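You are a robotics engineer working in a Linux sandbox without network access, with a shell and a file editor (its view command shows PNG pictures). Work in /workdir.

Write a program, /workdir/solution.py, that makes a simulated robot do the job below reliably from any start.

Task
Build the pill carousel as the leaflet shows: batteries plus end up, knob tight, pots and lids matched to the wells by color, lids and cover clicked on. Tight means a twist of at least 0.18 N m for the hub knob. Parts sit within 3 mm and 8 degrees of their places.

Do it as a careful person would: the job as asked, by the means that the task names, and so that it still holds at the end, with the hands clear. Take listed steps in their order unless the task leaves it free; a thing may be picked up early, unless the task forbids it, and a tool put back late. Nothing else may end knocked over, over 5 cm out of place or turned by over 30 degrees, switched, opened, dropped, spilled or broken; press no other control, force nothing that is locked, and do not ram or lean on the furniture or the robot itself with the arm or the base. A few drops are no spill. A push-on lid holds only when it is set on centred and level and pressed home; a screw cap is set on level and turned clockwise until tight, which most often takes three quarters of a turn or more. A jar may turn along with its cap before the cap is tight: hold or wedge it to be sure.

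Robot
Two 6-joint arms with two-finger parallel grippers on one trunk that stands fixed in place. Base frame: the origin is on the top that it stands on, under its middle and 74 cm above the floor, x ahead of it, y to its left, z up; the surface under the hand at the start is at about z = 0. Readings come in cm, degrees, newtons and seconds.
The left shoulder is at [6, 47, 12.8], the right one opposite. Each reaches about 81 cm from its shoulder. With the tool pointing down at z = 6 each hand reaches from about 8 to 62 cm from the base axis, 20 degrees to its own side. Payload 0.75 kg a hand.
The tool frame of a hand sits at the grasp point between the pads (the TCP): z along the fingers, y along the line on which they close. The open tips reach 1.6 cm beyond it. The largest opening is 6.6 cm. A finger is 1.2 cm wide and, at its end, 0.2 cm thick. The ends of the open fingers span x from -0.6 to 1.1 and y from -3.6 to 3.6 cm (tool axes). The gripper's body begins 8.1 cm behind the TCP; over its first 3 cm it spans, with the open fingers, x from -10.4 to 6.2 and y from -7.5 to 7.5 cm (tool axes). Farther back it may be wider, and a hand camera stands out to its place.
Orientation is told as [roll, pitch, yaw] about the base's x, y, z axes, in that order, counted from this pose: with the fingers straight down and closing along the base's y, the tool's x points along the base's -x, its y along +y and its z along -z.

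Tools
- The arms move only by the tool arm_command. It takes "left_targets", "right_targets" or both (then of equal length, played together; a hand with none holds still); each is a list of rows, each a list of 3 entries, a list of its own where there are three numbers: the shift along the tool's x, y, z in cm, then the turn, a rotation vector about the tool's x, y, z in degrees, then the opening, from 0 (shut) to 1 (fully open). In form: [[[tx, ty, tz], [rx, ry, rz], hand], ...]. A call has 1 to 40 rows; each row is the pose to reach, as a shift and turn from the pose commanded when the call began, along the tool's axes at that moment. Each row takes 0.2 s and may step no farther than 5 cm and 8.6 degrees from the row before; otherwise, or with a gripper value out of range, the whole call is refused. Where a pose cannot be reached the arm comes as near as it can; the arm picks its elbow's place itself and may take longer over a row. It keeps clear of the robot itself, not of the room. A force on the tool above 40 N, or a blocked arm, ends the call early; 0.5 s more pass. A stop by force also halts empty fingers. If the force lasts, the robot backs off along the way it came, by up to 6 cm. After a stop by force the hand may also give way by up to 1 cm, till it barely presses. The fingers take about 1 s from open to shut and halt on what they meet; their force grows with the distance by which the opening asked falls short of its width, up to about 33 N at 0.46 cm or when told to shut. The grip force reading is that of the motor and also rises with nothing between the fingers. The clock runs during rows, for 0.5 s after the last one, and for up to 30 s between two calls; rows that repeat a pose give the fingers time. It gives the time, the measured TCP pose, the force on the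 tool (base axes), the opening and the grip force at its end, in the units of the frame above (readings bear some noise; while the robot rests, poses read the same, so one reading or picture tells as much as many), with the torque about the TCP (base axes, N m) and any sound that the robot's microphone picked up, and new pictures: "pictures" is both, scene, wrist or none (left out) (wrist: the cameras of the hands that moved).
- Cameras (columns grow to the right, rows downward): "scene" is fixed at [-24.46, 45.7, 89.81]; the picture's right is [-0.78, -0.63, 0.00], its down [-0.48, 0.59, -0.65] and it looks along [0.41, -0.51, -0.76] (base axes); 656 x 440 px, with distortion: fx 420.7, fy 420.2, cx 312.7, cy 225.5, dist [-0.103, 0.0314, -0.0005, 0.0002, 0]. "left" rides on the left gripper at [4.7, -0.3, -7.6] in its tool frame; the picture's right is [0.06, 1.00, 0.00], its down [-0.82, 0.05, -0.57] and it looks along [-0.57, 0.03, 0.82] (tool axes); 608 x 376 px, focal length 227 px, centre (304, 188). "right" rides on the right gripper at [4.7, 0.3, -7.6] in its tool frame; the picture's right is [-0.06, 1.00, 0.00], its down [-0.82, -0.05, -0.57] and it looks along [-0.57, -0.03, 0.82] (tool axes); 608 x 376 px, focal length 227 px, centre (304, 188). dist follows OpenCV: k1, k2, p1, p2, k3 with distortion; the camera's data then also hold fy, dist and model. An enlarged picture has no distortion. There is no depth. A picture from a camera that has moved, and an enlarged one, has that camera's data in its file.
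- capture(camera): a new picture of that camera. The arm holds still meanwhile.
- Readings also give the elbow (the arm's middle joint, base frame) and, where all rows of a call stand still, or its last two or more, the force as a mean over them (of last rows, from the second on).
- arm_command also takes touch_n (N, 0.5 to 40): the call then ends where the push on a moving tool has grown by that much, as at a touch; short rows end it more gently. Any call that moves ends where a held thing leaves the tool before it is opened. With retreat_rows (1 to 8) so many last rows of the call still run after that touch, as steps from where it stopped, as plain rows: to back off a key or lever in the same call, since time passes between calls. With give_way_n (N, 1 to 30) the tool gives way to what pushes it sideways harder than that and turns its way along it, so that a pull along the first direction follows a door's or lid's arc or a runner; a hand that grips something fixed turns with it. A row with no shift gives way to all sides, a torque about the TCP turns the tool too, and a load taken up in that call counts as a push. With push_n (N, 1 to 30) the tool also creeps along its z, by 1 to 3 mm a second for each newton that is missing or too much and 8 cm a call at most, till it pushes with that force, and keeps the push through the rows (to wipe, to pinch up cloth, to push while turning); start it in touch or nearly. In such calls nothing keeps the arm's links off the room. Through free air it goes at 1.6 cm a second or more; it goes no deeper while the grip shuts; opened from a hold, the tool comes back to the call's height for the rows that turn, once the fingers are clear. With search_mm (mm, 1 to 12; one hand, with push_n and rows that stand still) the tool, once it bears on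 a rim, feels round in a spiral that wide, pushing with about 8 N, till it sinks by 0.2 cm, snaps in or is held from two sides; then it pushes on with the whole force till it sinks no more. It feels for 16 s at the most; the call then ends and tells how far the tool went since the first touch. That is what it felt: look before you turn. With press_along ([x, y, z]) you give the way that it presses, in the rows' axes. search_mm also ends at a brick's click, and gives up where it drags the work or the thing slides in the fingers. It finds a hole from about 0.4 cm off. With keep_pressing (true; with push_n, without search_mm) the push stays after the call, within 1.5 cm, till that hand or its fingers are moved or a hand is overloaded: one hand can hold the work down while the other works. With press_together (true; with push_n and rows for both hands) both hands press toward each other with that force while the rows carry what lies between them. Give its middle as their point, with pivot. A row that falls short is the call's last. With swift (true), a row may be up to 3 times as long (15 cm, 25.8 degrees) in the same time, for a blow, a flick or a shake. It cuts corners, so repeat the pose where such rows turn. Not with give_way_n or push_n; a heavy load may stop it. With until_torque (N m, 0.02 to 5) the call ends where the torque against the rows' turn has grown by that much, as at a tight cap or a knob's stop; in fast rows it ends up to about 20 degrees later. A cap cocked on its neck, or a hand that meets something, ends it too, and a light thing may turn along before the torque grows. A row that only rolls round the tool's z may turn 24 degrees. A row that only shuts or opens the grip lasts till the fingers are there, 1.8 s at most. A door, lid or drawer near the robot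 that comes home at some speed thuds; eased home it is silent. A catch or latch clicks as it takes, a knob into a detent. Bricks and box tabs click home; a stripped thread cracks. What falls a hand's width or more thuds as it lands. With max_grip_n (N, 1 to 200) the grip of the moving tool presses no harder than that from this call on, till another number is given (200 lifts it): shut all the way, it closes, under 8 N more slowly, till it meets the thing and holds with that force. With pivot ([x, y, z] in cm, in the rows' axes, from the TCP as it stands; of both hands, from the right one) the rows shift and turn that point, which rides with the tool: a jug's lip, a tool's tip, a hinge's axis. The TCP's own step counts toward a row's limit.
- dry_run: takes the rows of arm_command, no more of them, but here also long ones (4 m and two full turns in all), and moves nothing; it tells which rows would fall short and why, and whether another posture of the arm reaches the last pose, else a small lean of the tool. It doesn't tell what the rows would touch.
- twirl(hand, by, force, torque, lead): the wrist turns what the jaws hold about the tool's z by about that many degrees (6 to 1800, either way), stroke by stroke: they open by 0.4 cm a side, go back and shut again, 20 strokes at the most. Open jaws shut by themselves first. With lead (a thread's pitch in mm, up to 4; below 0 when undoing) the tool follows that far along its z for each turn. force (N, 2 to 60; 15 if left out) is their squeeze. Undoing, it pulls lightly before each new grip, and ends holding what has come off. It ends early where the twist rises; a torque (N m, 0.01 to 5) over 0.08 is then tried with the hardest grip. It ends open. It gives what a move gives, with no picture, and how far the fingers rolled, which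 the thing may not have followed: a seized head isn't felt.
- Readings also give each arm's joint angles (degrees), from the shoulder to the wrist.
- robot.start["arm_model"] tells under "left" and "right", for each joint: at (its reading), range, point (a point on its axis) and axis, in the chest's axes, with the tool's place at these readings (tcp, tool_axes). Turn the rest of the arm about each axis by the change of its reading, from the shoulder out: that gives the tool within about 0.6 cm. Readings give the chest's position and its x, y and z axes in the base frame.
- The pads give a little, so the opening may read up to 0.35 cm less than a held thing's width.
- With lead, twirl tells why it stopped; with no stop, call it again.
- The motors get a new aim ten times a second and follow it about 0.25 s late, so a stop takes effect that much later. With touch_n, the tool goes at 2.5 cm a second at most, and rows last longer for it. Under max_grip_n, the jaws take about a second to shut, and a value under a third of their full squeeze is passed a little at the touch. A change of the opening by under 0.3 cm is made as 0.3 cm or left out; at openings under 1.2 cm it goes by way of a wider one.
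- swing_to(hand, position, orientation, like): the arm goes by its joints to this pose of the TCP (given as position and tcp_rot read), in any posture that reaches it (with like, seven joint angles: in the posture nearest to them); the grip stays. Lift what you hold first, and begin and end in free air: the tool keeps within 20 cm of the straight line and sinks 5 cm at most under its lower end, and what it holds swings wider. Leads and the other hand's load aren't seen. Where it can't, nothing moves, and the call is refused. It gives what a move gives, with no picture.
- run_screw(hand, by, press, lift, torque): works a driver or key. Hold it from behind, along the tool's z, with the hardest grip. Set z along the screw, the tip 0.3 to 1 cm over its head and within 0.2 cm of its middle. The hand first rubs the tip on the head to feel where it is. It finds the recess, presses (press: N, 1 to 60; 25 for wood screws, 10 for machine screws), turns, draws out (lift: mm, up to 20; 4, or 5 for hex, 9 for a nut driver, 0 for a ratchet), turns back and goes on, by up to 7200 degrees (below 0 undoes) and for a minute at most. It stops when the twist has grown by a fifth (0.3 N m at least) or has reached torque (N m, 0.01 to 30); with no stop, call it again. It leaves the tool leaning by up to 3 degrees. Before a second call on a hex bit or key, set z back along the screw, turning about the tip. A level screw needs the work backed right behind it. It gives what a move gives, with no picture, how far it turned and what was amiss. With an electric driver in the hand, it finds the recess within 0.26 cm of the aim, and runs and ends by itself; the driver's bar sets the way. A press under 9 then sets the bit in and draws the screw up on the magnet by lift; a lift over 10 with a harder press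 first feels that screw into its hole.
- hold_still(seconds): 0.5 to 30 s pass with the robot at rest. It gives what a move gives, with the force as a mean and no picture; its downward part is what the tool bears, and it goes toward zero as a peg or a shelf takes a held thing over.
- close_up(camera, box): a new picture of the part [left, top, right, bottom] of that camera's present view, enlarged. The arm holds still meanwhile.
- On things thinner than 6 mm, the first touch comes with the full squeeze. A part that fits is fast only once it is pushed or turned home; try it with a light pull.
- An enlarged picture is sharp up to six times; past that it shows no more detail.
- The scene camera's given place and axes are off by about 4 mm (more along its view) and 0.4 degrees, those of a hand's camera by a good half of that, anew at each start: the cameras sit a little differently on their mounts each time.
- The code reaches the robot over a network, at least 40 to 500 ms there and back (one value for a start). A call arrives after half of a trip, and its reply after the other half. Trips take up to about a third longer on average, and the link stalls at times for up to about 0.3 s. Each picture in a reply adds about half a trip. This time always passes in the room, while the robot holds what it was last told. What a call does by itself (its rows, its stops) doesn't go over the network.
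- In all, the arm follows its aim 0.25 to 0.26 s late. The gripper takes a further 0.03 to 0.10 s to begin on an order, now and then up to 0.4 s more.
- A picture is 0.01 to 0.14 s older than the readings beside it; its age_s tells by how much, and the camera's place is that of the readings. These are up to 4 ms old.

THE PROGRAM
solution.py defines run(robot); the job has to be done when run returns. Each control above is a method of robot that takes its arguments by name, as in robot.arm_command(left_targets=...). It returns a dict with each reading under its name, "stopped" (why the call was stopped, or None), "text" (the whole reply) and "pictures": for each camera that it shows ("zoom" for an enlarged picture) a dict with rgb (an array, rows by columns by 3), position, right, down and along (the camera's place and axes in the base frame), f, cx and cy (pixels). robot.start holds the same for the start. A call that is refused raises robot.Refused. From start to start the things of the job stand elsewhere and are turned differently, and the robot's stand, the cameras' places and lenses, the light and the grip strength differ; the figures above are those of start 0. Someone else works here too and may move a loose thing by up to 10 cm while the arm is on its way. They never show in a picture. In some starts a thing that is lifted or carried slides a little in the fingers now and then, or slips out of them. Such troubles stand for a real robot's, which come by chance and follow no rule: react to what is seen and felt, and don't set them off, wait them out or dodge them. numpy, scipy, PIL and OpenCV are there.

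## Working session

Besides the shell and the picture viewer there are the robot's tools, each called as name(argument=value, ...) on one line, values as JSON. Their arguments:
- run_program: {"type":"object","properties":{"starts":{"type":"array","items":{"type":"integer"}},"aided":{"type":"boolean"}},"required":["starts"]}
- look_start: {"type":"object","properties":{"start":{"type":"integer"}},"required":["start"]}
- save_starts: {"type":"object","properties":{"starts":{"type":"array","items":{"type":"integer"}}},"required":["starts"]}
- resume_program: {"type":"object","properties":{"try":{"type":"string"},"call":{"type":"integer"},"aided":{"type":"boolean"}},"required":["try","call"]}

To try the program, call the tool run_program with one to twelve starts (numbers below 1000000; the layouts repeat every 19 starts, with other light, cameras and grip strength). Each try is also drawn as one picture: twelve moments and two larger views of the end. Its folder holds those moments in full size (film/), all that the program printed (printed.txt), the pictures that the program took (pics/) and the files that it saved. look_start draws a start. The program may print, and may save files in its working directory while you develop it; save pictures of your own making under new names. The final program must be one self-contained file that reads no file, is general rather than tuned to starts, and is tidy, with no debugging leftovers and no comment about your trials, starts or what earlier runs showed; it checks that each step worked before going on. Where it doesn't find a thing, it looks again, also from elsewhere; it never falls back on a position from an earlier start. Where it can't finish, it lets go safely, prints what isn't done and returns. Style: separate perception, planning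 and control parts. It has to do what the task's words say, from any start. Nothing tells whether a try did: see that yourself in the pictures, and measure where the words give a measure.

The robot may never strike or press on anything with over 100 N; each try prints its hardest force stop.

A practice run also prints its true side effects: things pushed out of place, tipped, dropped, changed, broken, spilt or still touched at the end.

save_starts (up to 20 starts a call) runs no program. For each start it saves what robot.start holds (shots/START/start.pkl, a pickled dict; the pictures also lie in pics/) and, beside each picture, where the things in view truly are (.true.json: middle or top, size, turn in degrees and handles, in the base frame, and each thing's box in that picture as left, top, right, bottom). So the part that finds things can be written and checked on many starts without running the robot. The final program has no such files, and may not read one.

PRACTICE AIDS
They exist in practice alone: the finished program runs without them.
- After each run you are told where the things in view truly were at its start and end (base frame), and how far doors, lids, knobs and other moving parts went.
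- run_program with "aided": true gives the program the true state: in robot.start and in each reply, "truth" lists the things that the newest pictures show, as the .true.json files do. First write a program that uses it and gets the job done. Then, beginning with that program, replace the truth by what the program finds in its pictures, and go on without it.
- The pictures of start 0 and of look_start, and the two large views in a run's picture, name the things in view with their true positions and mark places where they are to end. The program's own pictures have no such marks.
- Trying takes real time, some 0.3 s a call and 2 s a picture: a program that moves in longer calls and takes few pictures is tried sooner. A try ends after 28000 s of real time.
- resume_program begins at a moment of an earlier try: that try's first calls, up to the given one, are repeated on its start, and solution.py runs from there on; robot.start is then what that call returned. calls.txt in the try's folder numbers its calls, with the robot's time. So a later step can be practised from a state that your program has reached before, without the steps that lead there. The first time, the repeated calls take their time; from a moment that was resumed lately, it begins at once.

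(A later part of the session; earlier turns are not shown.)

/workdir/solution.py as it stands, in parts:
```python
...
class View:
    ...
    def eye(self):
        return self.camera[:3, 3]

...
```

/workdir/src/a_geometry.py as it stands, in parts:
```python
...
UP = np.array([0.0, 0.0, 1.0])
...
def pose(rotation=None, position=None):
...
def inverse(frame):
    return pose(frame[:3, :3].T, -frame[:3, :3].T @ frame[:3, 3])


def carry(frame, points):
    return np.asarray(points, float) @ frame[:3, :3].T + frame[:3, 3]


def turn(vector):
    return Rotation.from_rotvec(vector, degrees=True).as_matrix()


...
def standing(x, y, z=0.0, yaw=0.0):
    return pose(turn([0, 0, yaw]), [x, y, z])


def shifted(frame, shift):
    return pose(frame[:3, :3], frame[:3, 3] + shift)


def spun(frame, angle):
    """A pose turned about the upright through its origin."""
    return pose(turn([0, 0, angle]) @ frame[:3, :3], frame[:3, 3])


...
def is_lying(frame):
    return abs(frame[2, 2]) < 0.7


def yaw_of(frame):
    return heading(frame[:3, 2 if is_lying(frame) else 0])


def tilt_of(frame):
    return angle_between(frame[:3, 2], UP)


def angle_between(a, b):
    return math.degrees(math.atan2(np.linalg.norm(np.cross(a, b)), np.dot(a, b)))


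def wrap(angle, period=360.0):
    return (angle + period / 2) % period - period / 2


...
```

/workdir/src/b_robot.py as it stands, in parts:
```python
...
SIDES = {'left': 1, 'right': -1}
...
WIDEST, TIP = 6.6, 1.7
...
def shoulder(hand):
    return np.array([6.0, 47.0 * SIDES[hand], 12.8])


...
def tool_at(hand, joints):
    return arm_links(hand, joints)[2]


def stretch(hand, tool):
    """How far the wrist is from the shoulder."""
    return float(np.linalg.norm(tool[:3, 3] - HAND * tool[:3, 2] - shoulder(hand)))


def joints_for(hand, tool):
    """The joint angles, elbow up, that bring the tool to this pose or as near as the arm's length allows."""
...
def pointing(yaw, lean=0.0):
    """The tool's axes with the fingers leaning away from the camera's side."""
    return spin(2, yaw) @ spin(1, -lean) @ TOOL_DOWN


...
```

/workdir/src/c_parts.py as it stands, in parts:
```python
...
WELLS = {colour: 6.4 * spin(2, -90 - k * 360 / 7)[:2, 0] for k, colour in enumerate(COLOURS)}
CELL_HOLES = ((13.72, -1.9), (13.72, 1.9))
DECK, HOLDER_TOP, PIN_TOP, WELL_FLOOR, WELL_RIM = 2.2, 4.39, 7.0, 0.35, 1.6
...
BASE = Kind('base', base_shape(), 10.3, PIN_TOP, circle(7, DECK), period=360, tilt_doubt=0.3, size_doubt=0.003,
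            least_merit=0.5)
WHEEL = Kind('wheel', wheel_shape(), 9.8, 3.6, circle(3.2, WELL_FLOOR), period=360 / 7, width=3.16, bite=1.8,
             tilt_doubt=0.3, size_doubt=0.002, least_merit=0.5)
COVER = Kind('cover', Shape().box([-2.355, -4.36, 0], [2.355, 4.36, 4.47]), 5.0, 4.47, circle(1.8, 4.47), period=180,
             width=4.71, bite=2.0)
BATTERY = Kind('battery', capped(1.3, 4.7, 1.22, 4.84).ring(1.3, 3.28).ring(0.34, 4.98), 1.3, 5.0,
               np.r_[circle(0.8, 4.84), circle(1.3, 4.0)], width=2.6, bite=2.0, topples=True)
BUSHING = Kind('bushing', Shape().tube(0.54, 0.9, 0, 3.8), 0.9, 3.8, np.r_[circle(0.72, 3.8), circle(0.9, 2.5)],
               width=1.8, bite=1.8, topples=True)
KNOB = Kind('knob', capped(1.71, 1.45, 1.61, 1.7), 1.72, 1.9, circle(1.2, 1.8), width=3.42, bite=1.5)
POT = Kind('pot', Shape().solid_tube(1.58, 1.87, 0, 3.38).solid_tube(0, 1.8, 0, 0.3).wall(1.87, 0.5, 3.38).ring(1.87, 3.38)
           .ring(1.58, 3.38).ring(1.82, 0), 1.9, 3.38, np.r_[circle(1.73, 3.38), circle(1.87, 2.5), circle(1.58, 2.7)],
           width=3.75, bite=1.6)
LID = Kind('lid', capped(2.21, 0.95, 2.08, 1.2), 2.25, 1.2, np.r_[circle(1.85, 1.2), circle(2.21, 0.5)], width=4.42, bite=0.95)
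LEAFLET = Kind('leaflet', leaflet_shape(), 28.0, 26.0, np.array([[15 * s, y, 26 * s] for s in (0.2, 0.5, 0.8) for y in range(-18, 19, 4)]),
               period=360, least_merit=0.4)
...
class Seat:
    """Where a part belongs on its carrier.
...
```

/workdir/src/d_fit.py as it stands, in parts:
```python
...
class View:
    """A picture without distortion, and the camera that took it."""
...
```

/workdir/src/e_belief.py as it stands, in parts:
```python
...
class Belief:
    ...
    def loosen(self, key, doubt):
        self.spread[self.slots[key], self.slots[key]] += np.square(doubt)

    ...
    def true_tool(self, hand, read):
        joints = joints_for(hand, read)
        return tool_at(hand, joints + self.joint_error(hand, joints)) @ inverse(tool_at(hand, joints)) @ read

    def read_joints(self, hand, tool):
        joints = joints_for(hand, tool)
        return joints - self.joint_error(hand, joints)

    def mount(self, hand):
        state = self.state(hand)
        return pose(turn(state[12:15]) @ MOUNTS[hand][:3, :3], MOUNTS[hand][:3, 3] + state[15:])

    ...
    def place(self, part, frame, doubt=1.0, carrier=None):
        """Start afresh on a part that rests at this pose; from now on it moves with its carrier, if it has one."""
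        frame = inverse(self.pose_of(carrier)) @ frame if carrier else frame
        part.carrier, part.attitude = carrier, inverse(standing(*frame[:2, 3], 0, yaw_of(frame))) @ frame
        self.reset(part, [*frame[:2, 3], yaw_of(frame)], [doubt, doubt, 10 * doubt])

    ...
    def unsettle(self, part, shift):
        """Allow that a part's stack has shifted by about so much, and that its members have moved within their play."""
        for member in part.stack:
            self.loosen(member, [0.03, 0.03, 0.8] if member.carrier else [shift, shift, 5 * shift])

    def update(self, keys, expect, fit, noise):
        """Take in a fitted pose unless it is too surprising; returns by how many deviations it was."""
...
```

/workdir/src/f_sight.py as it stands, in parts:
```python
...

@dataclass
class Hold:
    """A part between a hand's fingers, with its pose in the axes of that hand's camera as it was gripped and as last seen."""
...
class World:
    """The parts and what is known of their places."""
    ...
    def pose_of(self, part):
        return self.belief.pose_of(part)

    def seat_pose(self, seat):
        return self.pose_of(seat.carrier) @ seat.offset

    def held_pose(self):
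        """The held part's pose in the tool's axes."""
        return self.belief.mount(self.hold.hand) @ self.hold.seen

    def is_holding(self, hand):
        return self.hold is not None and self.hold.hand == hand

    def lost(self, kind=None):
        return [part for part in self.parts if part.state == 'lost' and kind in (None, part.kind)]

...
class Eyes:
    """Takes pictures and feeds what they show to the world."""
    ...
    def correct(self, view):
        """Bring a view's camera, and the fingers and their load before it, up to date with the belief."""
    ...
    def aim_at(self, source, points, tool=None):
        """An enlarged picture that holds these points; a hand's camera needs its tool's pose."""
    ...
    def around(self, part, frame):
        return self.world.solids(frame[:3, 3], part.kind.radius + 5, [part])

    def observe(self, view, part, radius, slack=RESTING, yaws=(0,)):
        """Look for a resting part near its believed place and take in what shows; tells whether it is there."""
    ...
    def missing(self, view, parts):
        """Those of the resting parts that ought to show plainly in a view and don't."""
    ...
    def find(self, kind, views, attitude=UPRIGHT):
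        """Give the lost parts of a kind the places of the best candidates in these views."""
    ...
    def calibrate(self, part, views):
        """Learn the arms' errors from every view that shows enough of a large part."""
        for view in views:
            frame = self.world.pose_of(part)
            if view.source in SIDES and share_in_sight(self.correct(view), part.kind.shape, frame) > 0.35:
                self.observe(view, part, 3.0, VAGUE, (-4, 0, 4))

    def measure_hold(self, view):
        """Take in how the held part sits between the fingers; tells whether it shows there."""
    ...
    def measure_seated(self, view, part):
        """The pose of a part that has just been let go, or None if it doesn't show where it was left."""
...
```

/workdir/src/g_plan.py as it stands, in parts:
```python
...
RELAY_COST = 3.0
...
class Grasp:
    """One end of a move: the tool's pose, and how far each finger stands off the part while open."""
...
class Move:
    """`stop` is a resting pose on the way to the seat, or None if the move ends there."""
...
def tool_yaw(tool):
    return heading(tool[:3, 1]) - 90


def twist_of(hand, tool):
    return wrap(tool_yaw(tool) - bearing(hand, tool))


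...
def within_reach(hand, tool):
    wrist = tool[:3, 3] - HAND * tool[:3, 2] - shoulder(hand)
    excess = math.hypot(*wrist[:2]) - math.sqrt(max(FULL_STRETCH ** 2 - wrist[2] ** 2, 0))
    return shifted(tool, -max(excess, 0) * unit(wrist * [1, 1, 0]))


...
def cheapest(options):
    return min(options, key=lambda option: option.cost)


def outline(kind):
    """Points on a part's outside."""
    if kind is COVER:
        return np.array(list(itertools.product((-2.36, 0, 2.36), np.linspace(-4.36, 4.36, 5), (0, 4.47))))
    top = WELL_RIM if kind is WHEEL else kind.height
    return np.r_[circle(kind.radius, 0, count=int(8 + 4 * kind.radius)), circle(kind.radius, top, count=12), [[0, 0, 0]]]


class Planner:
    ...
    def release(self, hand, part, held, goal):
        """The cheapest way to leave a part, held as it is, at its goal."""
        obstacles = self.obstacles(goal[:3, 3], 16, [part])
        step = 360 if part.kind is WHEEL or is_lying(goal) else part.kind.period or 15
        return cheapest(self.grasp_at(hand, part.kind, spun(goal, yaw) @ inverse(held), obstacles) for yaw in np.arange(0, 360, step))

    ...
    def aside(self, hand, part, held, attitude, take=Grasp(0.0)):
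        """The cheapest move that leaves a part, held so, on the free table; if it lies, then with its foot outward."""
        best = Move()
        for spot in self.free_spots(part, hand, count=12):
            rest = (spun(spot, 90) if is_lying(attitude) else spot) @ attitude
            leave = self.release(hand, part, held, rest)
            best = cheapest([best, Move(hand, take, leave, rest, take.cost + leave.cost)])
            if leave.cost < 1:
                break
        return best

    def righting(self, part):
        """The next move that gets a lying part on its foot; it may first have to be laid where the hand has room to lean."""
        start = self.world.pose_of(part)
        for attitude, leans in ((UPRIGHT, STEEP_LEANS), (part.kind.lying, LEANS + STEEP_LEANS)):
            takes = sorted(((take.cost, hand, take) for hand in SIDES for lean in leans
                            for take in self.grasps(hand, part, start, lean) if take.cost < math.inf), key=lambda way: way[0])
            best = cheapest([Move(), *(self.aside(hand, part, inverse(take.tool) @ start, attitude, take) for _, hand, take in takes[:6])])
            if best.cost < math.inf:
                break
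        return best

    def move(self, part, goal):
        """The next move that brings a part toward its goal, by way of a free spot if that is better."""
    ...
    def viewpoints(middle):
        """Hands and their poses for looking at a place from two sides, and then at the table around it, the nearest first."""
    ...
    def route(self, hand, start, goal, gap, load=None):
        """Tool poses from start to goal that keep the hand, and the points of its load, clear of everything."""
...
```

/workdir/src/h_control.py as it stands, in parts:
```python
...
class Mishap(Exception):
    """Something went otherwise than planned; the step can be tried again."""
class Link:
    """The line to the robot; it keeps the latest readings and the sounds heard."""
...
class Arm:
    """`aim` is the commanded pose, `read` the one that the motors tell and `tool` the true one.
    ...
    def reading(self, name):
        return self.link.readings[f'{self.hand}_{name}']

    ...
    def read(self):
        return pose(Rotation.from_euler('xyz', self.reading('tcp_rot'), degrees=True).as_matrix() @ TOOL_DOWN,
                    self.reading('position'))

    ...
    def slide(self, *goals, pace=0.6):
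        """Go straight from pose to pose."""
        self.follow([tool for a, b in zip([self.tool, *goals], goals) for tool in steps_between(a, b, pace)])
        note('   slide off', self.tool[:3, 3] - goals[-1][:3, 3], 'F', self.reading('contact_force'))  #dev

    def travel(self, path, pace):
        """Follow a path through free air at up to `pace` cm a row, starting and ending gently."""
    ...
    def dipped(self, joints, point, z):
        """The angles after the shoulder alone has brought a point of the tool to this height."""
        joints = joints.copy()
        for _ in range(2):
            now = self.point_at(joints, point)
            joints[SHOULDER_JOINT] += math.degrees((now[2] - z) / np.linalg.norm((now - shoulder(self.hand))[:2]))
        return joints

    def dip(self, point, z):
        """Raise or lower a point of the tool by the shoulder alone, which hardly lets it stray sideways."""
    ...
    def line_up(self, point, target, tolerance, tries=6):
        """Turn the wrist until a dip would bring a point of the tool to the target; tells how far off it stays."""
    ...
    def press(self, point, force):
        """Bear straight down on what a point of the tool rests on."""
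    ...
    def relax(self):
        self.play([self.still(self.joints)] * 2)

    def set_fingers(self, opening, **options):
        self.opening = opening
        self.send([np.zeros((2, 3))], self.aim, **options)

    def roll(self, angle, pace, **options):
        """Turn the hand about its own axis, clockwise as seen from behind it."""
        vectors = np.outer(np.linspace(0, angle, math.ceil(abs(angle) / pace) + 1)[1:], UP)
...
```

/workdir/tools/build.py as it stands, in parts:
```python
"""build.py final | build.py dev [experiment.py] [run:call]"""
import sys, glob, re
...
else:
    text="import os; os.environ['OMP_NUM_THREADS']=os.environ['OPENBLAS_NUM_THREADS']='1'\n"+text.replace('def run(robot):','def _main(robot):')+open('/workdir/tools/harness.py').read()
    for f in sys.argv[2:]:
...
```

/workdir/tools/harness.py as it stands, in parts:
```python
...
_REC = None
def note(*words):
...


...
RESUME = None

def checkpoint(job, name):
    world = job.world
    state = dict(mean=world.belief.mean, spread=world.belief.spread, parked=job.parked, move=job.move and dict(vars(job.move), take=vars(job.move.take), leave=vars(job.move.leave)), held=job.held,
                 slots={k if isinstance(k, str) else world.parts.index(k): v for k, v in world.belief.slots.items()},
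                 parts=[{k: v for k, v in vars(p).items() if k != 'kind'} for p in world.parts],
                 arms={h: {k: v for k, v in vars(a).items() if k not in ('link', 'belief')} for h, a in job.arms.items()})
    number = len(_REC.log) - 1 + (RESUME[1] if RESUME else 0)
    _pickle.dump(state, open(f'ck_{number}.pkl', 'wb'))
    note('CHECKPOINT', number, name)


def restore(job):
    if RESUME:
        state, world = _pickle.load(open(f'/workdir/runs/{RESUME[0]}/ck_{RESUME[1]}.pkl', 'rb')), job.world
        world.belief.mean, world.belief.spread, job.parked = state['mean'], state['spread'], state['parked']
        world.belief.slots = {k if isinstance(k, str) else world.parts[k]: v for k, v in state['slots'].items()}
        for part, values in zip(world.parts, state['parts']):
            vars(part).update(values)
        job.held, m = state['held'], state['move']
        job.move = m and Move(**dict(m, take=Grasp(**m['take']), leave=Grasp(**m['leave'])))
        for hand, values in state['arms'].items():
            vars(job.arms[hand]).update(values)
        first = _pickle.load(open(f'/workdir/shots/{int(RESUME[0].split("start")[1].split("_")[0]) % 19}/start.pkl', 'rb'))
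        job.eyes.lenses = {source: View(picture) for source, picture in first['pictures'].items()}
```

```bash
cd /workdir && cat > src/i_job.py <<'E'


# ======================================================================================
# The job: getting about and finding things.
# ======================================================================================

VIEWPOINTS = ((48, -60, 0), (44, -10, 10), (32, -10, 10), (26, 10, 0), (14, 40, -10), (14, 0, 0), (14, -80, 0), (21, -80, 0),
              (32, -30, 0))
WIDE = [104, 0, 504, 247]


class Trouble(Exception):
    """A step that can't be done."""


def ball(kind, frame, margin):
    return carry(frame, [0, 0, kind.height / 2]), math.hypot(kind.radius, kind.height / 2) + margin


class Scout:
    """Moves the hands about and keeps the world up to date."""

    def __init__(self, robot):
        self.link, self.world = Link(robot), World()
        self.eyes, self.planner = Eyes(self.link, self.world), Planner(self.world)
        self.arms = {hand: Arm(self.link, self.world.belief, hand) for hand in SIDES}
        self.parked, self.given_up = set(), set()

    def go(self, hand, goal):
        """Bring a hand to a pose, with the other one out of its way."""
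        for other in set(SIDES) - self.parked - {hand}:
            self.park(other)
        self.parked.discard(hand)
        self.drive(hand, goal)

    def drive(self, hand, goal):
        arm, world, goal = self.arms[hand], self.world, within_reach(hand, goal)
        if world.is_holding(hand):
            load = carry(world.held_pose(), outline(world.hold.part.kind))
            arm.travel(self.planner.route(hand, arm.tool, goal, arm.gap, load), 3.2)
        else:
            arm.travel(self.planner.route(hand, arm.tool, goal, max(arm.gap, arm.opening)), 4.2)

    def park(self, hand):
        self.drive(hand, around(hand, 27, -12, 20))
        self.parked.add(hand)

    def view_from(self, hand, tool):
        self.go(hand, tool)
        if self.arms[hand].opening < WIDEST and not self.world.is_holding(hand):
            self.arms[hand].set_fingers(WIDEST)
        return self.eyes.take(hand, WIDE)

    def look(self, hand, *balls):
        """An enlarged picture of these (middle, radius) pairs."""
        points = [middle + radius * way for middle, radius in balls for way in np.r_[np.eye(3), -np.eye(3)]]
        return self.eyes.aim_at(hand, np.array(points), self.arms[hand].tool)

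    def survey(self):
        world, eyes = self.world, self.eyes
        far_side = np.array(list(itertools.product((42, 70), (-35, 45), (0, 26))), float)
        scenes, views = [], {}
        for hand, arm in self.arms.items():
            self.drive(hand, pose(arm.tool[:3, :3], [*arm.tool[:2, 3], max(arm.tool[2, 3], 24)]))
        for hand in SIDES:
            scenes.append(eyes.aim_at('scene', far_side))
            views[hand] = [self.view_from(hand, around(hand, radius, angle, 25, lean)) for radius, angle, lean in VIEWPOINTS]
        left, right = views['left'], views['right']
        eyes.find(LEAFLET, scenes)
        eyes.find(BASE, [view for pair in zip(left, right) for view in pair])
        eyes.calibrate(world.base, left + right)
        eyes.find(WHEEL, left[::-1] + right)
        eyes.calibrate(world.wheel, left + right)
        for kind in (POT, LID):
            eyes.find(kind, right[::-1] + left)
        for kind in (COVER, KNOB, BATTERY, BUSHING):
            eyes.find(kind, left[::-1] + right)
        note('LOST', [str(part) for part in world.lost()])  #dev

    def search(self, part, patience=None):
        """Look for a lost part from nearby, beginning where it was last or where its like are; tells whether it was found."""
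        world = self.world
        known = [other for other in world.parts if other.attitude is not None and other.kind is not LEAFLET]
        hints = [other for other in known if other is part] or [other for other in known if other.kind is part.kind] or known
        middle = np.mean([world.pose_of(other)[:2, 3] for other in hints], axis=0) if hints else np.array([30.0, 0.0])
        note('SEARCH', part, middle)  #dev
        for hand, tool in itertools.islice(self.planner.viewpoints(middle), patience):
            view = self.view_from(hand, tool)
            for attitude in part.kind.attitudes:
                self.eyes.find(part.kind, [view], attitude)
                if part.state != 'lost':
                    return True
        return False

    def find_lost(self, needed):
        """Look everywhere for the lost parts that are needed now, and briefly for those that might be in the way."""
        for part in self.world.lost():
            if part.state != 'lost' or part.kind is LEAFLET:
                continue
            if part in needed and not self.search(part):
                raise Trouble(f'the {part} is nowhere to be seen')
            if part not in needed and part not in self.given_up and not self.search(part, 9):
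                self.given_up.add(part)


# ======================================================================================
# The job: taking parts and putting them in their places.
# ======================================================================================

POT_ORDER = ('green', 'yellow', 'orange', 'red', 'pink', 'purple', 'blue')
CLICK_FORCES = (12, 17, 22, 27, 31)
THREAD_PITCH, TWIST_WANTED, TWIST_ENOUGH = 0.125, 0.44, 0.36


class Builder(Scout):
    """`move` is the move under way, and `mishaps` counts what has gone wrong since its part was gripped."""

    def __init__(self, robot):
        super().__init__(robot)
        self.move, self.mishaps = None, 0

    @property
    def arm(self):
        return self.arms[self.move.hand]

    @property
    def load(self):
        return self.world.hold.part

    @property
    def load_pose(self):
        return self.arm.tool @ self.world.held_pose()

    @property
    def foot(self):
        """The middle of the held part's underside, in the tool's axes."""
        return self.world.held_pose()[:3, 3]

    def steps(self):
        """The parts and their seats in the leaflet's order."""
        world, base, wheel = self.world, self.world.base, self.world.wheel
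        for battery, hole in zip(world.batteries, CELL_HOLES):
            yield battery, Seat(base, standing(*hole, 2.4), 2.0, HOLDER_TOP - 2.4, 0.05, (base,))
        yield world.cover, Seat(base, standing(13.72, 0, 3.2), 4.3, HOLDER_TOP - 3.2, 0.07, (base, *world.batteries))
        yield world.bushing, Seat(base, standing(0, 0, DECK), 4.8, PIN_TOP - DECK, 0.07, (base, world.cover))
        yield wheel, Seat(base, standing(0, 0, 2.4), 4.6, 3.6, 0.06, (base, world.bushing))
        yield world.knob, Seat(base, standing(0, 0, 6.05), 1.0, PIN_TOP - 6.05, 0.06, (wheel,))
        for colour in POT_ORDER:
            yield world.pots[colour], Seat(wheel, standing(*WELLS[colour], WELL_FLOOR), 1.6, WELL_RIM - WELL_FLOOR, 0.08, (wheel,))
        for colour in POT_ORDER:
            yield world.lids[colour], Seat(world.pots[colour], standing(0, 0, 2.5), 1.3, 0.9, 0.06, (wheel, world.pots[colour]))

    # ---------------------------------------------------------------- taking

    def sight(self, part):
        """Make sure from above that a part and its neighbours are where they were."""
        world, eyes = self.world, self.eyes
        view = eyes.take(self.move.hand, WIDE)
        world.belief.loosen(part, [0.6, 0.6, 4])
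        gone = [] if eyes.observe(view, part, 1.5) else [part]
        gone += eyes.missing(eyes.correct(view), [other for other in world.parts if other.state == 'loose' and other is not part])
        for other in gone:
            other.state = 'lost'
        if gone:
            raise Mishap(f'the {gone[0]} is not where it was')

    def pick(self, part):
        kind, world, arm, take = part.kind, self.world, self.arm, self.move.take
        planned = world.pose_of(part)
        arm.opening = min(kind.width + 2 * take.play, WIDEST)
        self.go(arm.hand, shifted(take.tool, (kind.bite + (9 if kind is WHEEL else 4.5)) * UP))
        self.sight(part)
        frame = world.pose_of(part)
        if kind.period or is_lying(frame):
            grip = frame @ inverse(planned) @ take.tool
        else:
            grip = shifted(take.tool, frame[:3, 3] - planned[:3, 3])
        tips = np.array([0, 0, TIP])
        arm.slide(shifted(grip, (kind.bite + 2) * UP), shifted(grip, (kind.bite + 0.5) * UP), pace=1.0)
        arm.line_up(tips, carry(grip, tips) + (kind.bite + 0.5) * UP, 0.1 if kind is KNOB else take.play / 3.5, 3)
        arm.slide(grip)
        if abs(arm.tool[2, 3] - grip[2, 3]) > 0.17:
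            arm.dip(tips, carry(grip, tips)[2])
        arm.set_fingers(0, max_grip_n=200)
        note('   gripped', part, 'gap', arm.gap, arm.reading('finger_force'), 'off', arm.tool[:3, 3] - grip[:3, 3])  #dev
        if not self.fits_fingers(kind):
            part.state = 'lost'
            raise Mishap(f'the fingers missed the {part}')
        held = inverse(arm.tool) @ frame
        held[1, 3] -= carry(held, [0, 0, kind.height - kind.bite / 2])[1]
        world.take_hold(arm.hand, part, held)
        self.mishaps = 0

    def fits_fingers(self, kind):
        return self.arm.opening == 0 and -0.55 < self.arm.gap - kind.width < 0.2

    def tool_for(self, goal, height=0.0):
        """The tool's pose that has the held part so far above its goal, turned as planned as far as the part allows."""
        kind, back = self.load.kind, inverse(self.world.held_pose())
        spare = wrap(tool_yaw(self.move.leave.tool) - tool_yaw(goal @ back))
        if kind is WHEEL or is_lying(goal):
            spare = 0
        elif kind.period:
            spare -= wrap(spare, kind.period)
        return shifted(spun(goal, spare), height * UP) @ back

    def check_load(self, goal, marks=(), shift=0.07):
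        """Measure the held part and the marks of its goal in one picture; returns the marks that showed."""
        part, world, before = self.load, self.world, self.load_pose
        if not self.fits_fingers(part.kind):
            raise Mishap(f'the {part} has left the fingers')
        view = self.look(self.move.hand, ball(part.kind, before, 0.3), (goal[:3, 3], part.kind.radius + 2.5))
        if not self.eyes.measure_hold(view):
            raise Mishap(f'the {part} does not show between the fingers')
        after = self.load_pose
        if np.linalg.norm(after[:3, 3] - before[:3, 3]) > 0.5 or angle_between(after[:3, 2], before[:3, 2]) > 4:
            raise Mishap(f'the {part} has slid in the fingers')
        if marks:
            world.belief.unsettle(marks[-1], shift)
        return [mark for mark in marks if self.eyes.observe(view, mark, 0.5 + 3 * shift)]

    # ---------------------------------------------------------------- leaving

    def let_go(self, goal, carrier=None):
        """Open the fingers on a part that rests at about this pose and lift them clear of it."""
        arm, part, kind = self.arm, self.load, self.load.kind
        arm.relax()
        tool, frame = arm.tool, self.load_pose
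        arm.set_fingers(min(kind.width + 2 * min(self.move.leave.play, 0.6), WIDEST))
        rest = spun(pose(goal[:3, :3], [*frame[:2, 3], goal[2, 3]]), yaw_of(frame) - yaw_of(goal))
        self.world.belief.place(part, rest, 0.15, carrier)
        part.state, self.world.hold = 'loose', None
        top = shifted(tool, (kind.bite + (9 if kind is WHEEL else 3.5)) * UP)
        arm.slide(shifted(tool, (kind.bite + 0.5) * UP), within_reach(arm.hand, top), pace=0.8)

    def set_down(self):
        arm, spot = self.arm, self.move.stop
        self.go(arm.hand, self.tool_for(spot, 2.0))
        if self.mishaps < 5:
            self.check_load(spot)
        arm.slide(self.tool_for(spot, 0.8), self.tool_for(spot, -0.15), pace=0.4)
        if self.load_pose[2, 3] > spot[2, 3] + 0.5 and self.mishaps < 5:
            raise Mishap(f'something lies under the {self.load}')
        self.let_go(spot)

    def approach(self, seat):
        """Carry the held part over its seat; a large one stops short first, where it doesn't hide the seat."""
        kind, world, hand = self.load.kind, self.world, self.move.hand
        above = self.tool_for(world.seat_pose(seat), seat.clear + 1.6)
        aside = {COVER: 6 * above[:3, 1] * np.sign(above[:3, 1] @ (shoulder(hand) - above[:3, 3])), WHEEL: 15 * above[:3, 0]}
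        self.go(hand, shifted(above, aside.get(kind, 0) * np.array([1, 1, 0])))
        if not self.check_load(world.seat_pose(seat), seat.marks, 0.25):
            self.find_again(seat.marks)
            raise Mishap(f'the {seat.carrier} was not where it had been')
        if kind in aside:
            self.go(hand, self.tool_for(world.seat_pose(seat), seat.clear + 1.2))

    def find_again(self, marks):
        """Look for a seat's marks from higher up, else count the base as lost."""
        base = self.world.base
        for hand, tool in itertools.islice(self.planner.viewpoints(self.world.pose_of(base)[:2, 3]), 3):
            view = self.view_from(hand, shifted(tool, 5 * UP))
            self.world.belief.loosen(base, [2, 2, 6])
            if self.eyes.observe(view, marks[0], 4.0, VAGUE, (-8, 0, 8)):
                return
        base.state = 'lost'

    def enter(self, seat):
        """Bring the held part into the mouth of its seat."""
        arm, world = self.arm, self.world
        for attempt, nudge in enumerate((0, 0.07, -0.07)):
            goal = world.seat_pose(seat)
            joints = arm.dipped(world.belief.read_joints(arm.hand, self.tool_for(goal, seat.mouth)), self.foot, goal[2, 3] + seat.mouth + 0.3)
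            hover = world.belief.true_tool(arm.hand, tool_at(arm.hand, joints))
            arm.slide(*([] if attempt else [shifted(hover, (seat.clear + 0.5 - seat.mouth) * UP)]), hover)
            self.check_load(goal, seat.marks)
            mouth = world.seat_pose(seat)[:3, 3] + seat.mouth * UP + nudge * hover[:3, 0] * [1, 1, 0]
            if not 0.12 < self.load_pose[2, 3] - mouth[2] < 0.6:
                arm.dip(self.foot, mouth[2] + 0.3)
            if arm.line_up(self.foot, mouth, seat.tolerance) < 3 * seat.tolerance and self.sinks(mouth[2]):
                return
            arm.dip(self.foot, mouth[2] + 0.5)
        raise Mishap(f'the {self.load} does not go in')

    def sinks(self, level):
        """Lower the held part; tells whether it gets below this level, as far as its kind can without a push or a turn."""
        for depth in (0.55, 0.9):
            self.arm.dip(self.foot, level - depth)
            note('   ENTRY', self.load, depth, self.load_pose[2, 3] - level, self.load_pose[:3, 3], 'F', self.arm.reading('contact_force'), 'stretch', stretch(self.arm.hand, self.arm.tool), self.link.sounds)  #dev
            if self.load.kind in (KNOB, LID) or self.load_pose[2, 3] < level - 0.55 * depth:
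                return True
        return False

    def click(self):
        """Press ever harder until the held part is heard to snap on."""
        for force in CLICK_FORCES:
            if re.search('snap|click', self.link.sounds):
                return
            try:
                self.arm.press(self.foot, force)
            except Mishap:
                break
        if not re.search('snap|click', self.link.sounds):
            raise Mishap(f'the {self.load} does not click on')

    def tighten(self, seat):
        """Screw the knob down stroke by stroke with a light grip, then nip it up with a firm one."""
        arm, side, level = self.arm, SIDES[self.move.hand], self.load_pose[2, 3]
        arm.press(self.foot, 2)
        for _ in range(12):
            begin = arm.joints[5]
            try:
                arm.roll(side * begin + 150, 18, until_torque=0.1, max_grip_n=20)
                note('   stroke', 'z', self.load_pose[:3, 3], arm.reading('ft_torque'), arm.gap)  #dev
            except Mishap:
                if self.nip_up():
                    return
            level = max(level - THREAD_PITCH * abs(arm.joints[5] - begin) / 360, self.world.seat_pose(seat)[2, 3])
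            arm.relax()
            arm.set_fingers(KNOB.width + 1.2)
            arm.roll(side * arm.joints[5] - 155, 23.5)
            arm.slide(pose(pointing(tool_yaw(arm.tool)), [*self.world.seat_pose(seat)[:2, 3], level + self.foot[2]]))
            arm.set_fingers(0, max_grip_n=20)
            if not self.fits_fingers(KNOB):
                raise Mishap('the knob has come off its pin')
        raise Trouble('the knob does not get tight')

    def nip_up(self):
        """Turn on by degrees; tells whether the twist, with the wrist's own friction in it, has got high enough."""
        arm, peak = self.arm, 0.0
        arm.roll(1.0, 1.0, max_grip_n=200)
        for _ in range(9):
            arm.roll(1.0, 1.0)
            peak = max(peak, arm.reading('ft_torque')[2])
            note('   nip', arm.reading('ft_torque'), arm.joints[5] - joints_for(arm.hand, arm.aim)[5], arm.gap, self.link.sounds)  #dev
            if peak > TWIST_WANTED:
                break
        return peak > TWIST_ENOUGH

    def insert(self, seat):
        part, world, arm = self.load, self.world, self.arm
        self.approach(seat)
        self.link.sounds = ''
        self.enter(seat)
        goal = world.seat_pose(seat)
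        if part.kind is KNOB:
            checkpoint(self, 'knob down')  #dev
            self.tighten(seat)
        elif part.kind is LID:
            self.click()
        elif part.kind is COVER:
            arm.slide(self.tool_for(goal, 0.15), pace=0.45)
            self.click()
        else:
            arm.slide(self.tool_for(goal, -0.2), pace=0.45)
            if self.load_pose[2, 3] > goal[2, 3] + 0.5:
                raise Mishap(f'the {part} does not go home')
        note('   HOME', part, self.load_pose[:3, 3] - goal[:3, 3])  #dev
        self.let_go(goal, seat.carrier)
        self.confirm(part, seat)

    def confirm(self, part, seat):
        """See that a part sits in its seat; one that has clicked on or is tight can't be anywhere else."""
        world, hand = self.world, self.move.hand
        for swing in (0, 40, -80):
            if swing:
                self.go(hand, spun(shifted(self.arm.tool, 1.5 * UP), swing))
            view = self.look(hand, ball(part.kind, world.seat_pose(seat), 3))
            world.belief.unsettle(seat.marks[-1], 0.1)
            for mark in seat.marks:
                self.eyes.observe(view, mark, 0.6)
            frame = self.eyes.measure_seated(view, part)
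            note('   FITTED', part, None if frame is None else (inverse(world.seat_pose(seat)) @ frame)[:3, 3], None if frame is None else yaw_of(inverse(world.seat_pose(seat)) @ frame))  #dev
            if part.kind in (COVER, KNOB, LID) or (frame is not None and is_home(part.kind, inverse(world.seat_pose(seat)) @ frame)):
                part.state = 'fitted'
                return
        if frame is None:
            part.state = 'lost'
        else:
            world.belief.place(part, frame, 0.3)
        raise Mishap(f'the {part} does not sit in its place')

    # ---------------------------------------------------------------- the whole

    def back_off(self):
        """After a mishap, see whether the part is still held, and rise a little."""
        arm = self.arm
        if self.world.hold:
            arm.set_fingers(0, max_grip_n=200)
            if not self.fits_fingers(self.load.kind):
                self.world.belief.place(self.load, standing(*self.load_pose[:2, 3]))
                self.load.state, self.world.hold = 'lost', None
        if arm.opening == 0 and not self.world.hold:
            arm.set_fingers(max(arm.gap + 1.2, 3.0))
        arm.slide(within_reach(arm.hand, shifted(arm.tool, 3 * UP)))

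    def advance(self, part, seat):
        """Make the next move that brings a part toward its seat."""
        world = self.world
        self.find_lost([part, *seat.carrier.stack])
        if part.state == 'held':
            self.move = self.planner.onward(self.move.hand, part, world.held_pose(), world.seat_pose(seat), self.mishaps > 2)
        else:
            self.move = self.planner.move(part, world.seat_pose(seat))
        if self.move.cost == math.inf:
            raise Trouble(f'no hand gets the {part} to its place')
        note('MOVE', part, self.move.hand, 'cost', self.move.cost, 'lean', 180 - tilt_of(self.move.leave.tool), 'twist', self.move.take.tool is not None and twist_of(self.move.hand, self.move.take.tool), twist_of(self.move.hand, self.move.leave.tool), 'play', self.move.take.play, self.move.leave.play, 'stop', None if self.move.stop is None else self.move.stop[:2, 3])  #dev
        if part.state != 'held':
            self.pick(part)
        if self.move.stop is None:
            self.insert(seat)
        else:
            self.set_down()

    def install(self, part, seat):
        upset = False
        for _ in range(14):
            try:
                if upset and self.move:
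                    self.back_off()
                upset = False
                self.advance(part, seat)
            except Mishap as mishap:
                note('MISHAP', mishap, self.link.sounds)  #dev
                if str(mishap).count('does not') and self.mishaps > 0: raise Trouble('dev abort')  #dev
                upset, self.mishaps = True, self.mishaps + 1
            if part.state == 'fitted':
                return
        raise Trouble(f'the {part} could not be fitted')

    def build(self):
        if self.world.lost(BASE):  #dev
            self.survey()
        for part, seat in self.steps():
            if part.state != 'fitted':
                checkpoint(self, str(part))  #dev
                self.install(part, seat)
        for hand in SIDES:
            self.park(hand)


def run(robot):
    job = Builder(robot)
    restore(job)  #dev
    job.build()
E
python - <<'E'
def sub(path, old, new, count=1):
    s=open(path).read()
    assert old in s, (path, old)
    open(path,'w').write(s.replace(old,new,count))
sub('/workdir/src/f_sight.py','''    def held_pose(self):''','''    def take_hold(self, hand, part, held):
        self.belief.place(part, self.pose_of(part))
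        seen = inverse(self.belief.mount(hand)) @ held
        part.state, self.hold = 'held', Hold(hand, part, seen, seen)

    def held_pose(self):''')
sub('/workdir/src/f_sight.py','''@dataclass
class Hold:''','''def is_home(kind, offset):
    """Whether a part with this pose relative to its seat counts as being in it."""
    turned = kind is WHEEL and abs(yaw_of(offset)) > 5
    return np.linalg.norm(offset[:2, 3]) < 0.28 and abs(offset[2, 3]) < 0.4 and tilt_of(offset) < 6 and not turned


@dataclass
class Hold:''')
sub('/workdir/src/g_plan.py','''    def righting(self, part):''','''    def onward(self, hand, part, held, goal, regrip):
        """The move for a part that is in the hand already: to its goal if that can be, else to where it can be gripped anew."""
        askew = part.kind is KNOB and (angle_between(held[:3, 2], -UP) > 4 or abs(held[0, 3]) > 0.5)
        leave = Grasp() if regrip or askew else self.release(hand, part, held, goal)
        if leave.cost < math.inf and angle_between(leave.tool[:3, 2], -UP) < 35:
            return Move(hand, Grasp(0.0), leave, None, leave.cost)
        return cheapest(self.aside(hand, part, held, attitude) for attitude in part.kind.attitudes)

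    def righting(self, part):''')
sub('/workdir/src/g_plan.py',"leave = self.release(hand, part, held, rest)\n            best = cheapest([best, Move(hand, take, leave, rest, take.cost + leave.cost)])",
 "leave = self.release(hand, part, held, rest)\n            best = cheapest([best, Move(hand, take, leave, rest, take.cost + leave.cost + RELAY_COST * is_lying(rest))])")
s=open('/workdir/tools/harness.py').read()
s=s[:s.index('def checkpoint(')]+'''def checkpoint(job, name):
    world = job.world
    index = lambda p: None if p is None else world.parts.index(p)
    state = dict(mean=world.belief.mean, spread=world.belief.spread, parked=job.parked, move=job.move and dict(vars(job.move), take=vars(job.move.take), leave=vars(job.move.leave)),
                 hold=world.hold and dict(vars(world.hold), part=index(world.hold.part)),
                 slots={k if isinstance(k, str) else index(k): v for k, v in world.belief.slots.items()},
                 parts=[{k: index(v) if k == 'carrier' else v for k, v in vars(p).items() if k != 'kind'} for p in world.parts],
                 arms={h: {k: v for k, v in vars(a).items() if k not in ('link', 'belief')} for h, a in job.arms.items()})
    number = len(_REC.log) - 1 + (RESUME[1] if RESUME else 0)
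    _pickle.dump(state, open(f'ck_{number}.pkl', 'wb'))
    note('CHECKPOINT', number, name)


def restore(job):
    if RESUME:
        state, world = _pickle.load(open(f'/workdir/runs/{RESUME[0]}/ck_{RESUME[1]}.pkl', 'rb')), job.world
        world.belief.mean, world.belief.spread, job.parked = state['mean'], state['spread'], state['parked']
        world.belief.slots = {k if isinstance(k, str) else world.parts[k]: v for k, v in state['slots'].items()}
        for part, values in zip(world.parts, state['parts']):
            vars(part).update(values)
            part.carrier = None if values.get('carrier') is None else world.parts[values['carrier']]
        h, m = state.get('hold'), state['move']
        world.hold = h and Hold(**dict(h, part=world.parts[h['part']]))
        job.move = m and Move(**dict(m, take=Grasp(**m['take']), leave=Grasp(**m['leave'])))
        for hand, values in state['arms'].items():
            vars(job.arms[hand]).update(values)
        first = _pickle.load(open(f'/workdir/shots/{int(RESUME[0].split("start")[1].split("_")[0]) % 19}/start.pkl', 'rb'))
        job.eyes.lenses = {source: View(picture) for source, picture in first['pictures'].items()}
'''
open('/workdir/tools/harness.py','w').write(s)
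E
grep -n "RELAY_COST\|^def \|^class " src/g_plan.py | head -30; python -m pyflakes --version 2>/dev/null; python tools/build.py dev 015_start6:166
```

```text
9:RELAY_COST = 3.0
14:class Grasp:
22:class Move:
31:def bearing(hand, frame):
35:def tool_yaw(tool):
39:def twist_of(hand, tool):
43:def around(hand, radius, angle, z, lean=0.0):
49:def within_reach(hand, tool):
55:def grip_pose(kind, point, yaw, lean):
61:def grip_point(kind, frame):
67:def cheapest(options):
71:def outline(kind):
79:class Planner:
139:            best = cheapest([best, Move(hand, take, leave, rest, take.cost + leave.cost + RELAY_COST * is_lying(rest))])
174:        for spot in self.free_spots(part, first[0], second[0]) if least + RELAY_COST < best.cost else ():
177:            if move.cost + onward.cost + RELAY_COST < best.cost:
178:                best = Move(move.hand, move.take, move.leave, spot, move.cost + onward.cost + RELAY_COST)
2049 lines
```

```bash
cd /workdir && (nohup sh -c 'for i in 1 2 3 4 5 6; do sleep 100; top -b -n1 | head -12; done' > /tmp/top.txt 2>&1 &) ; sleep 1
```

```text
(no output)
```

resume_program(try="015_start6", call=166)

```text
start 6: the program ran to its end; ended at 1344 s after 436 calls; force stops 0; side effects: none; picture: runs/016_start6/film.png
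truly, at the start (base frame, cm): carousel base middle [32.3, 5.4, 3.5], turned -90.0 degrees; battery middle [32.0, 56.2, 2.5], turned 170.0 degrees; battery middle [25.4, 49.7, 2.5], turned -120.0 degrees; pill pot middle [19.6, -12.9, 1.7], turned -61.0 degrees; pill pot middle [21.7, -43.3, 1.7], turned 146.0 degrees; pill pot middle [30.8, -29.8, 1.7], turned 144.0 degrees; pill pot middle [23.5, -29.7, 1.7], turned 34.0 degrees; pill pot middle [30.4, -22.5, 1.7], turned -85.0 degrees; pill pot middle [19.0, -19.6, 1.7], turned -70.0 degrees; pill pot middle [29.2, -13.2, 1.7], turned -46.0 degrees; brass bushing middle [19.9, 40.2, 1.9], turned 21.0 degrees; day wheel middle [39.7, 33.2, 1.8], turned -73.0 degrees; pill pot lid middle [46.7, -39.4, 0.6], turned 160.0 degrees; pill pot lid middle [49.7, -20.9, 0.6], turned -137.0 degrees; pill pot lid middle [36.0, -12.7, 0.6], turned -178.0 degrees; pill pot lid middle [37.5, -29.7, 0.6], turned -99.0 degrees
truly, at the end (base frame, cm): carousel base middle [32.2, 5.6, 3.5], turned -89.0 degrees; pill pot middle [39.7, 6.2, 4.5], turned -54.0 degrees; pill pot middle [35.6, 2.5, 4.5], turned -8.0 degrees; pill pot middle [30.0, 3.3, 4.5], turned -24.0 degrees; day wheel middle [33.7, 8.6, 4.2], turned -86.0 degrees; pill pot lid middle [34.7, 15.0, 5.9], turned -127.0 degrees; pill pot lid middle [39.3, 11.7, 5.9], turned -37.0 degrees; pill pot lid middle [49.2, -1.9, 0.6], turned -68.0 degrees; pill pot lid middle [51.0, -31.7, 0.6], turned 92.0 degrees; pill pot lid middle [43.5, -12.6, 0.6], turned -79.0 degrees; battery cover middle [33.8, -4.9, 5.7], turned 91.0 degrees; hub knob middle [33.6, 8.7, 7.1], turned 137.0 degrees
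CRASH e "solution.py", line 1613, in find_lost
    raise Trouble(f'the {part} is nowhere to be seen')
<run_path>.Trouble: the red lid is nowhere to be seen
```

```bash
cd /workdir; head -14 /tmp/top.txt; grep -E "CHECKP|MOVE|ENTRY|HOME|FITTED|MISHAP|STOPPED|nip|stroke|press|SEARCH|found|END" runs/016_start6/notes.txt | cut -c1-170
```

```text
top - 20:54:01 up  2:42,  0 users,  load average: 0.00, 0.03, 0.07
Tasks: 79 total, 1 running, 78 sleep, 0 d-sleep, 0 stopped, 0 zombie
%Cpu(s):  0.0 us,  2.3 sy,  0.0 ni, 95.3 id,  0.0 wa,  0.0 hi,  0.0 si,  2.3 st 
MiB Mem :   3984.7 total,   3772.1 free,    299.1 used,     75.1 buff/cache     
MiB Swap:      0.0 total,      0.0 free,      0.0 used.   3685.6 avail Mem 

  PID USER      PR  NI    VIRT    RES    SHR S  %CPU  %MEM     TIME+ COMMAND
    1 root      10 -10   65560  13376  10072 S   0.0   0.3   1:03.06 process_a+
    2 root      20   0       0      0      0 S   0.0   0.0   0:00.01 kthreadd
    3 root      20   0       0      0      0 S   0.0   0.0   0:00.00 pool_work+
    4 root       0 -20       0      0      0 I   0.0   0.0   0:00.00 kworker/R+
    5 root       0 -20       0      0      0 I   0.0   0.0   0:00.00 kworker/R+
top - 20:55:41 up  2:43,  0 users,  load average: 0.02, 0.03, 0.07
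Tasks: 83 total, 1 running, 82 sleep, 0 d-sleep, 0 stopped, 0 zombie
[0 p0 0s] CHECKPOINT 166 knob
[0 p0 1s] MOVE knob left cost 0.06 lean 0.00 twist 2.60 -6.11 play 0.90 0.90 stop None
[11 p3 46s]    ENTRY knob 0.55 -0.17 [34.27  8.72  6.83] F [-0.3, -0.5, 1.5] stretch 50.28 
[11 p3 46s] CHECKPOINT 177 knob down
[12 p3 50s]    press 2 z [34.27  8.72  6.83] F [-4.9, 5.4, 0.6] 
[13 p3 60s]    stroke z [34.3   8.53  6.77] [0.07, 0.15, 0.16] 3.21
[19 p3 96s]    stroke z [34.01  8.62  6.91] [0.08, 0.02, 0.15] 3.19
[25 p3 125s]    stroke z [34.06  8.58  6.72] [0.21, -0.02, 0.14] 3.30
[31 p3 157s]    stroke z [34.07  8.6   6.63] [0.21, -0.03, 0.16] 3.19
[37 p3 192s]    stroke z [34.09  8.59  6.54] [0.21, 0.05, 0.18] 3.30
[43 p3 231s]    stroke z [33.89  8.76  6.25] [-0.09, -0.14, 0.16] 3.17
[49 p3 268s]    stroke z [34.01  8.7   6.25] [0.27, 0.13, 0.19] 3.30
[55 p3 298s] STOPPED stopped in row 12 (left hand): the torque grew by the amount asked; the commanded pose is now the measured one
[57 p3 303s]    nip [0.3, 0.26, 0.53] 1.99 3.15 
[57 p3 303s]    HOME knob [-0.06  0.17  0.04]
[61 p4 313s]    FITTED knob [-0.13 -0.05 -0.  ] 50.18
[61 p4 313s] CHECKPOINT 227 green pot
[61 p4 315s] MOVE green pot right cost 3.12 lean 0.00 twist 0.61 -0.66 play 0.90 0.90 stop [18.  -1.5]
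[75 p6 365s] MOVE green pot left cost 0.12 lean 0.00 twist 0.55 16.78 play 0.90 0.90 stop None
[88 p9 424s]    ENTRY green pot 0.55 -0.48 [39.8  11.8   3.52] F [-0.6, 1.3, -1.8] stretch 51.10 
[89 p9 431s]    HOME green pot [ 0.   -0.04  0.08]
[93 p10 442s]    FITTED green pot [0.07 0.02 0.  ] 164.85
[93 p10 442s] CHECKPOINT 259 yellow pot
[93 p10 444s] MOVE yellow pot right cost 3.22 lean 0.00 twist -4.72 -0.66 play 0.90 0.90 stop [18.  -1.5]
[105 p12 490s] MOVE yellow pot left cost 0.19 lean 0.00 twist 0.42 -27.38 play 0.90 0.90 stop None
[119 p15 547s]    ENTRY yellow pot 0.55 -0.63 [35.67 15.09  3.37] F [-0.2, 0.3, -1.1] stretch 45.73 
[120 p15 553s]    HOME yellow pot [ 0.12 -0.01  0.1 ]
[124 p16 564s]    FITTED yellow pot [0.01 0.08 0.  ] 134.81
[124 p16 564s] CHECKPOINT 290 orange pot
[124 p16 566s] MOVE orange pot right cost 3.17 lean 0.00 twist 0.29 -0.66 play 0.90 0.90 stop [18.  -1.5]
[136 p18 620s] MOVE orange pot left cost 0.16 lean 0.00 twist 0.70 23.69 play 0.90 0.90 stop None
[150 p21 683s]    ENTRY orange pot 0.55 -0.63 [30.2  13.86  3.37] F [0.5, -1.6, 0.0] stretch 43.44 
[151 p21 689s]    HOME orange pot [ 0.02 -0.04  0.11]
[155 p22 702s]    FITTED orange pot [0.04 0.05 0.  ] -165.11
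[155 p22 702s] CHECKPOINT 321 red pot
[155 p22 703s] MOVE red pot right cost 2.20 lean 20.00 twist 7.21 -8.81 play 0.90 0.90 stop None
[169 p25 766s]    ENTRY red pot 0.55 -1.12 [28.01  8.64  2.88] F [1.3, 5.9, -2.2] stretch 54.75 
[170 p25 772s]    HOME red pot [0.04 0.14 0.05]
[174 p26 780s]    FITTED red pot [0.03 0.02 0.  ] 75.14
[174 p26 780s] CHECKPOINT 340 pink pot
[174 p26 781s] MOVE pink pot right cost 1.51 lean 10.00 twist 4.74 10.23 play 0.90 0.90 stop None
[198 p30 826s]    ENTRY pink pot 0.55 -0.74 [30.28  3.54  3.26] F [-3.1, -5.4, -3.1] stretch 54.75 
[199 p30 830s]    HOME pink pot [ 0.   -0.08  0.11]
[203 p31 835s]    FITTED pink pot [-0.04  0.02  0.  ] 105.17
[203 p31 835s] CHECKPOINT 369 purple pot
[203 p31 836s] MOVE purple pot right cost 2.76 lean 10.00 twist -4.02 61.38 play 0.90 0.90 stop None
[215 p34 862s]    ENTRY purple pot 0.55 -0.86 [36.06  2.38  3.14] F [5.3, 8.0, 0.6] stretch 58.01 
[216 p34 865s]    HOME purple pot [ 0.19 -0.1   0.14]
[220 p35 870s]    FITTED purple pot [0.02 0.07 0.  ] 150.43
[220 p35 870s] CHECKPOINT 386 blue pot
[220 p35 871s] MOVE blue pot right cost 3.25 lean 20.00 twist 0.13 19.48 play 0.90 0.90 stop None
[231 p38 896s]    ENTRY blue pot 0.55 -1.18 [40.21  5.94  2.82] F [-5.0, -7.4, -3.3] stretch 58.05 
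[232 p38 900s]    HOME blue pot [0.07 0.09 0.07]
[236 p39 908s]    FITTED blue pot [-0.05  0.03  0.  ] 120.30
[236 p39 908s] CHECKPOINT 402 green lid
[236 p39 911s] MOVE green lid right cost 4.01 lean 0.00 twist 1.01 -2.38 play 0.90 0.90 stop [16.5 -1.5]
[247 p41 933s] MOVE green lid left cost 0.59 lean 0.00 twist 2.44 -10.61 play 0.90 0.60 stop None
[260 p44 961s]    ENTRY green lid 0.55 -0.48 [39.87 12.18  5.67] F [3.4, -4.3, -0.5] stretch 51.07 
[261 p44 964s]    press 12 z [39.81 12.21  5.56] F [-1.6, 2.9, 15.4] 
[262 p44 967s]    press 17 z [39.82 12.17  5.44] F [3.9, -2.9, 19.4] heard: snap
[262 p44 967s]    HOME green lid [-0.11  0.14  0.19]
[266 p45 976s]    FITTED green lid [ 0.05  0.09 -0.  ] -15.61
[266 p45 976s] CHECKPOINT 432 yellow lid
[266 p45 979s] MOVE yellow lid right cost 4.45 lean 0.00 twist 41.47 -2.38 play 0.90 0.90 stop [16.5 -1.5]
[278 p47 1004s] MOVE yellow lid left cost 0.75 lean 0.00 twist 1.87 35.52 play 0.90 0.60 stop None
[290 p50 1033s]    ENTRY yellow lid 0.55 -0.48 [35.38 15.16  5.67] F [-2.0, 2.6, -1.0] stretch 45.85 
[291 p50 1036s]    press 12 z [35.4  15.16  5.56] F [4.1, -3.5, 17.7] 
[292 p50 1039s]    press 17 z [35.41 15.15  5.47] F [-0.6, 0.8, 19.2] heard: snap
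[292 p50 1039s]    HOME yellow lid [ 0.04 -0.12  0.22]
[296 p51 1046s]    FITTED yellow lid [-0.05 -0.06 -0.  ] 0.07
[296 p51 1046s] CHECKPOINT 462 orange lid
[296 p51 1049s] MOVE orange lid right cost 4.81 lean 0.00 twist -15.83 -2.38 play 0.90 0.90 stop [16.5 -1.5]
[308 p53 1074s] MOVE orange lid left cost 1.28 lean 0.00 twist 1.92 -77.76 play 0.90 0.35 stop None
[319 p56 1099s]    ENTRY orange lid 0.55 -0.55 [30.27 13.57  5.6 ] F [1.9, -2.8, 2.7] stretch 43.95 
[320 p56 1102s]    press 12 z [30.3  13.55  5.55] F [2.6, -1.9, 18.7] 
[321 p56 1105s]    press 17 z [30.28 13.56  5.42] F [2.8, -4.8, 21.4] heard: snap
[321 p56 1105s]    HOME orange lid [0.05 0.03 0.17]
[325 p57 1111s]    FITTED orange lid [ 0.02 -0.04  0.55] -105.28
[325 p57 1111s] CHECKPOINT 491 red lid
[325 p57 1114s] MOVE red lid right cost 4.46 lean 20.00 twist 4.26 9.29 play 0.90 0.35 stop None
[342 p60 1153s]    ENTRY red lid 0.55 -0.59 [28.1   8.4   5.56] F [0.7, 5.0, 2.2] stretch 54.40 
[343 p60 1156s]    press 12 z [28.07  8.14  5.45] F [3.7, 13.6, 16.5] 
[344 p60 1159s]    press 17 z [28.01  7.91  5.19] F [-0.1, 3.8, 17.2] 
[345 p60 1162s]    press 22 z [27.81  7.45  4.24] F [0.6, 6.3, 17.7] 
[346 p60 1165s]    press 27 z [27.8   7.32  4.16] F [2.3, 10.4, 26.2] 
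[347 p60 1168s]    press 31 z [27.81  7.21  4.1 ] F [0.1, 3.0, 26.5] 
[347 p60 1168s] MISHAP the red lid does not click on 
[350 p60 1174s] SEARCH red lid [27.8  7.2]
[436 p93 1317s] END cpu 100.74
```

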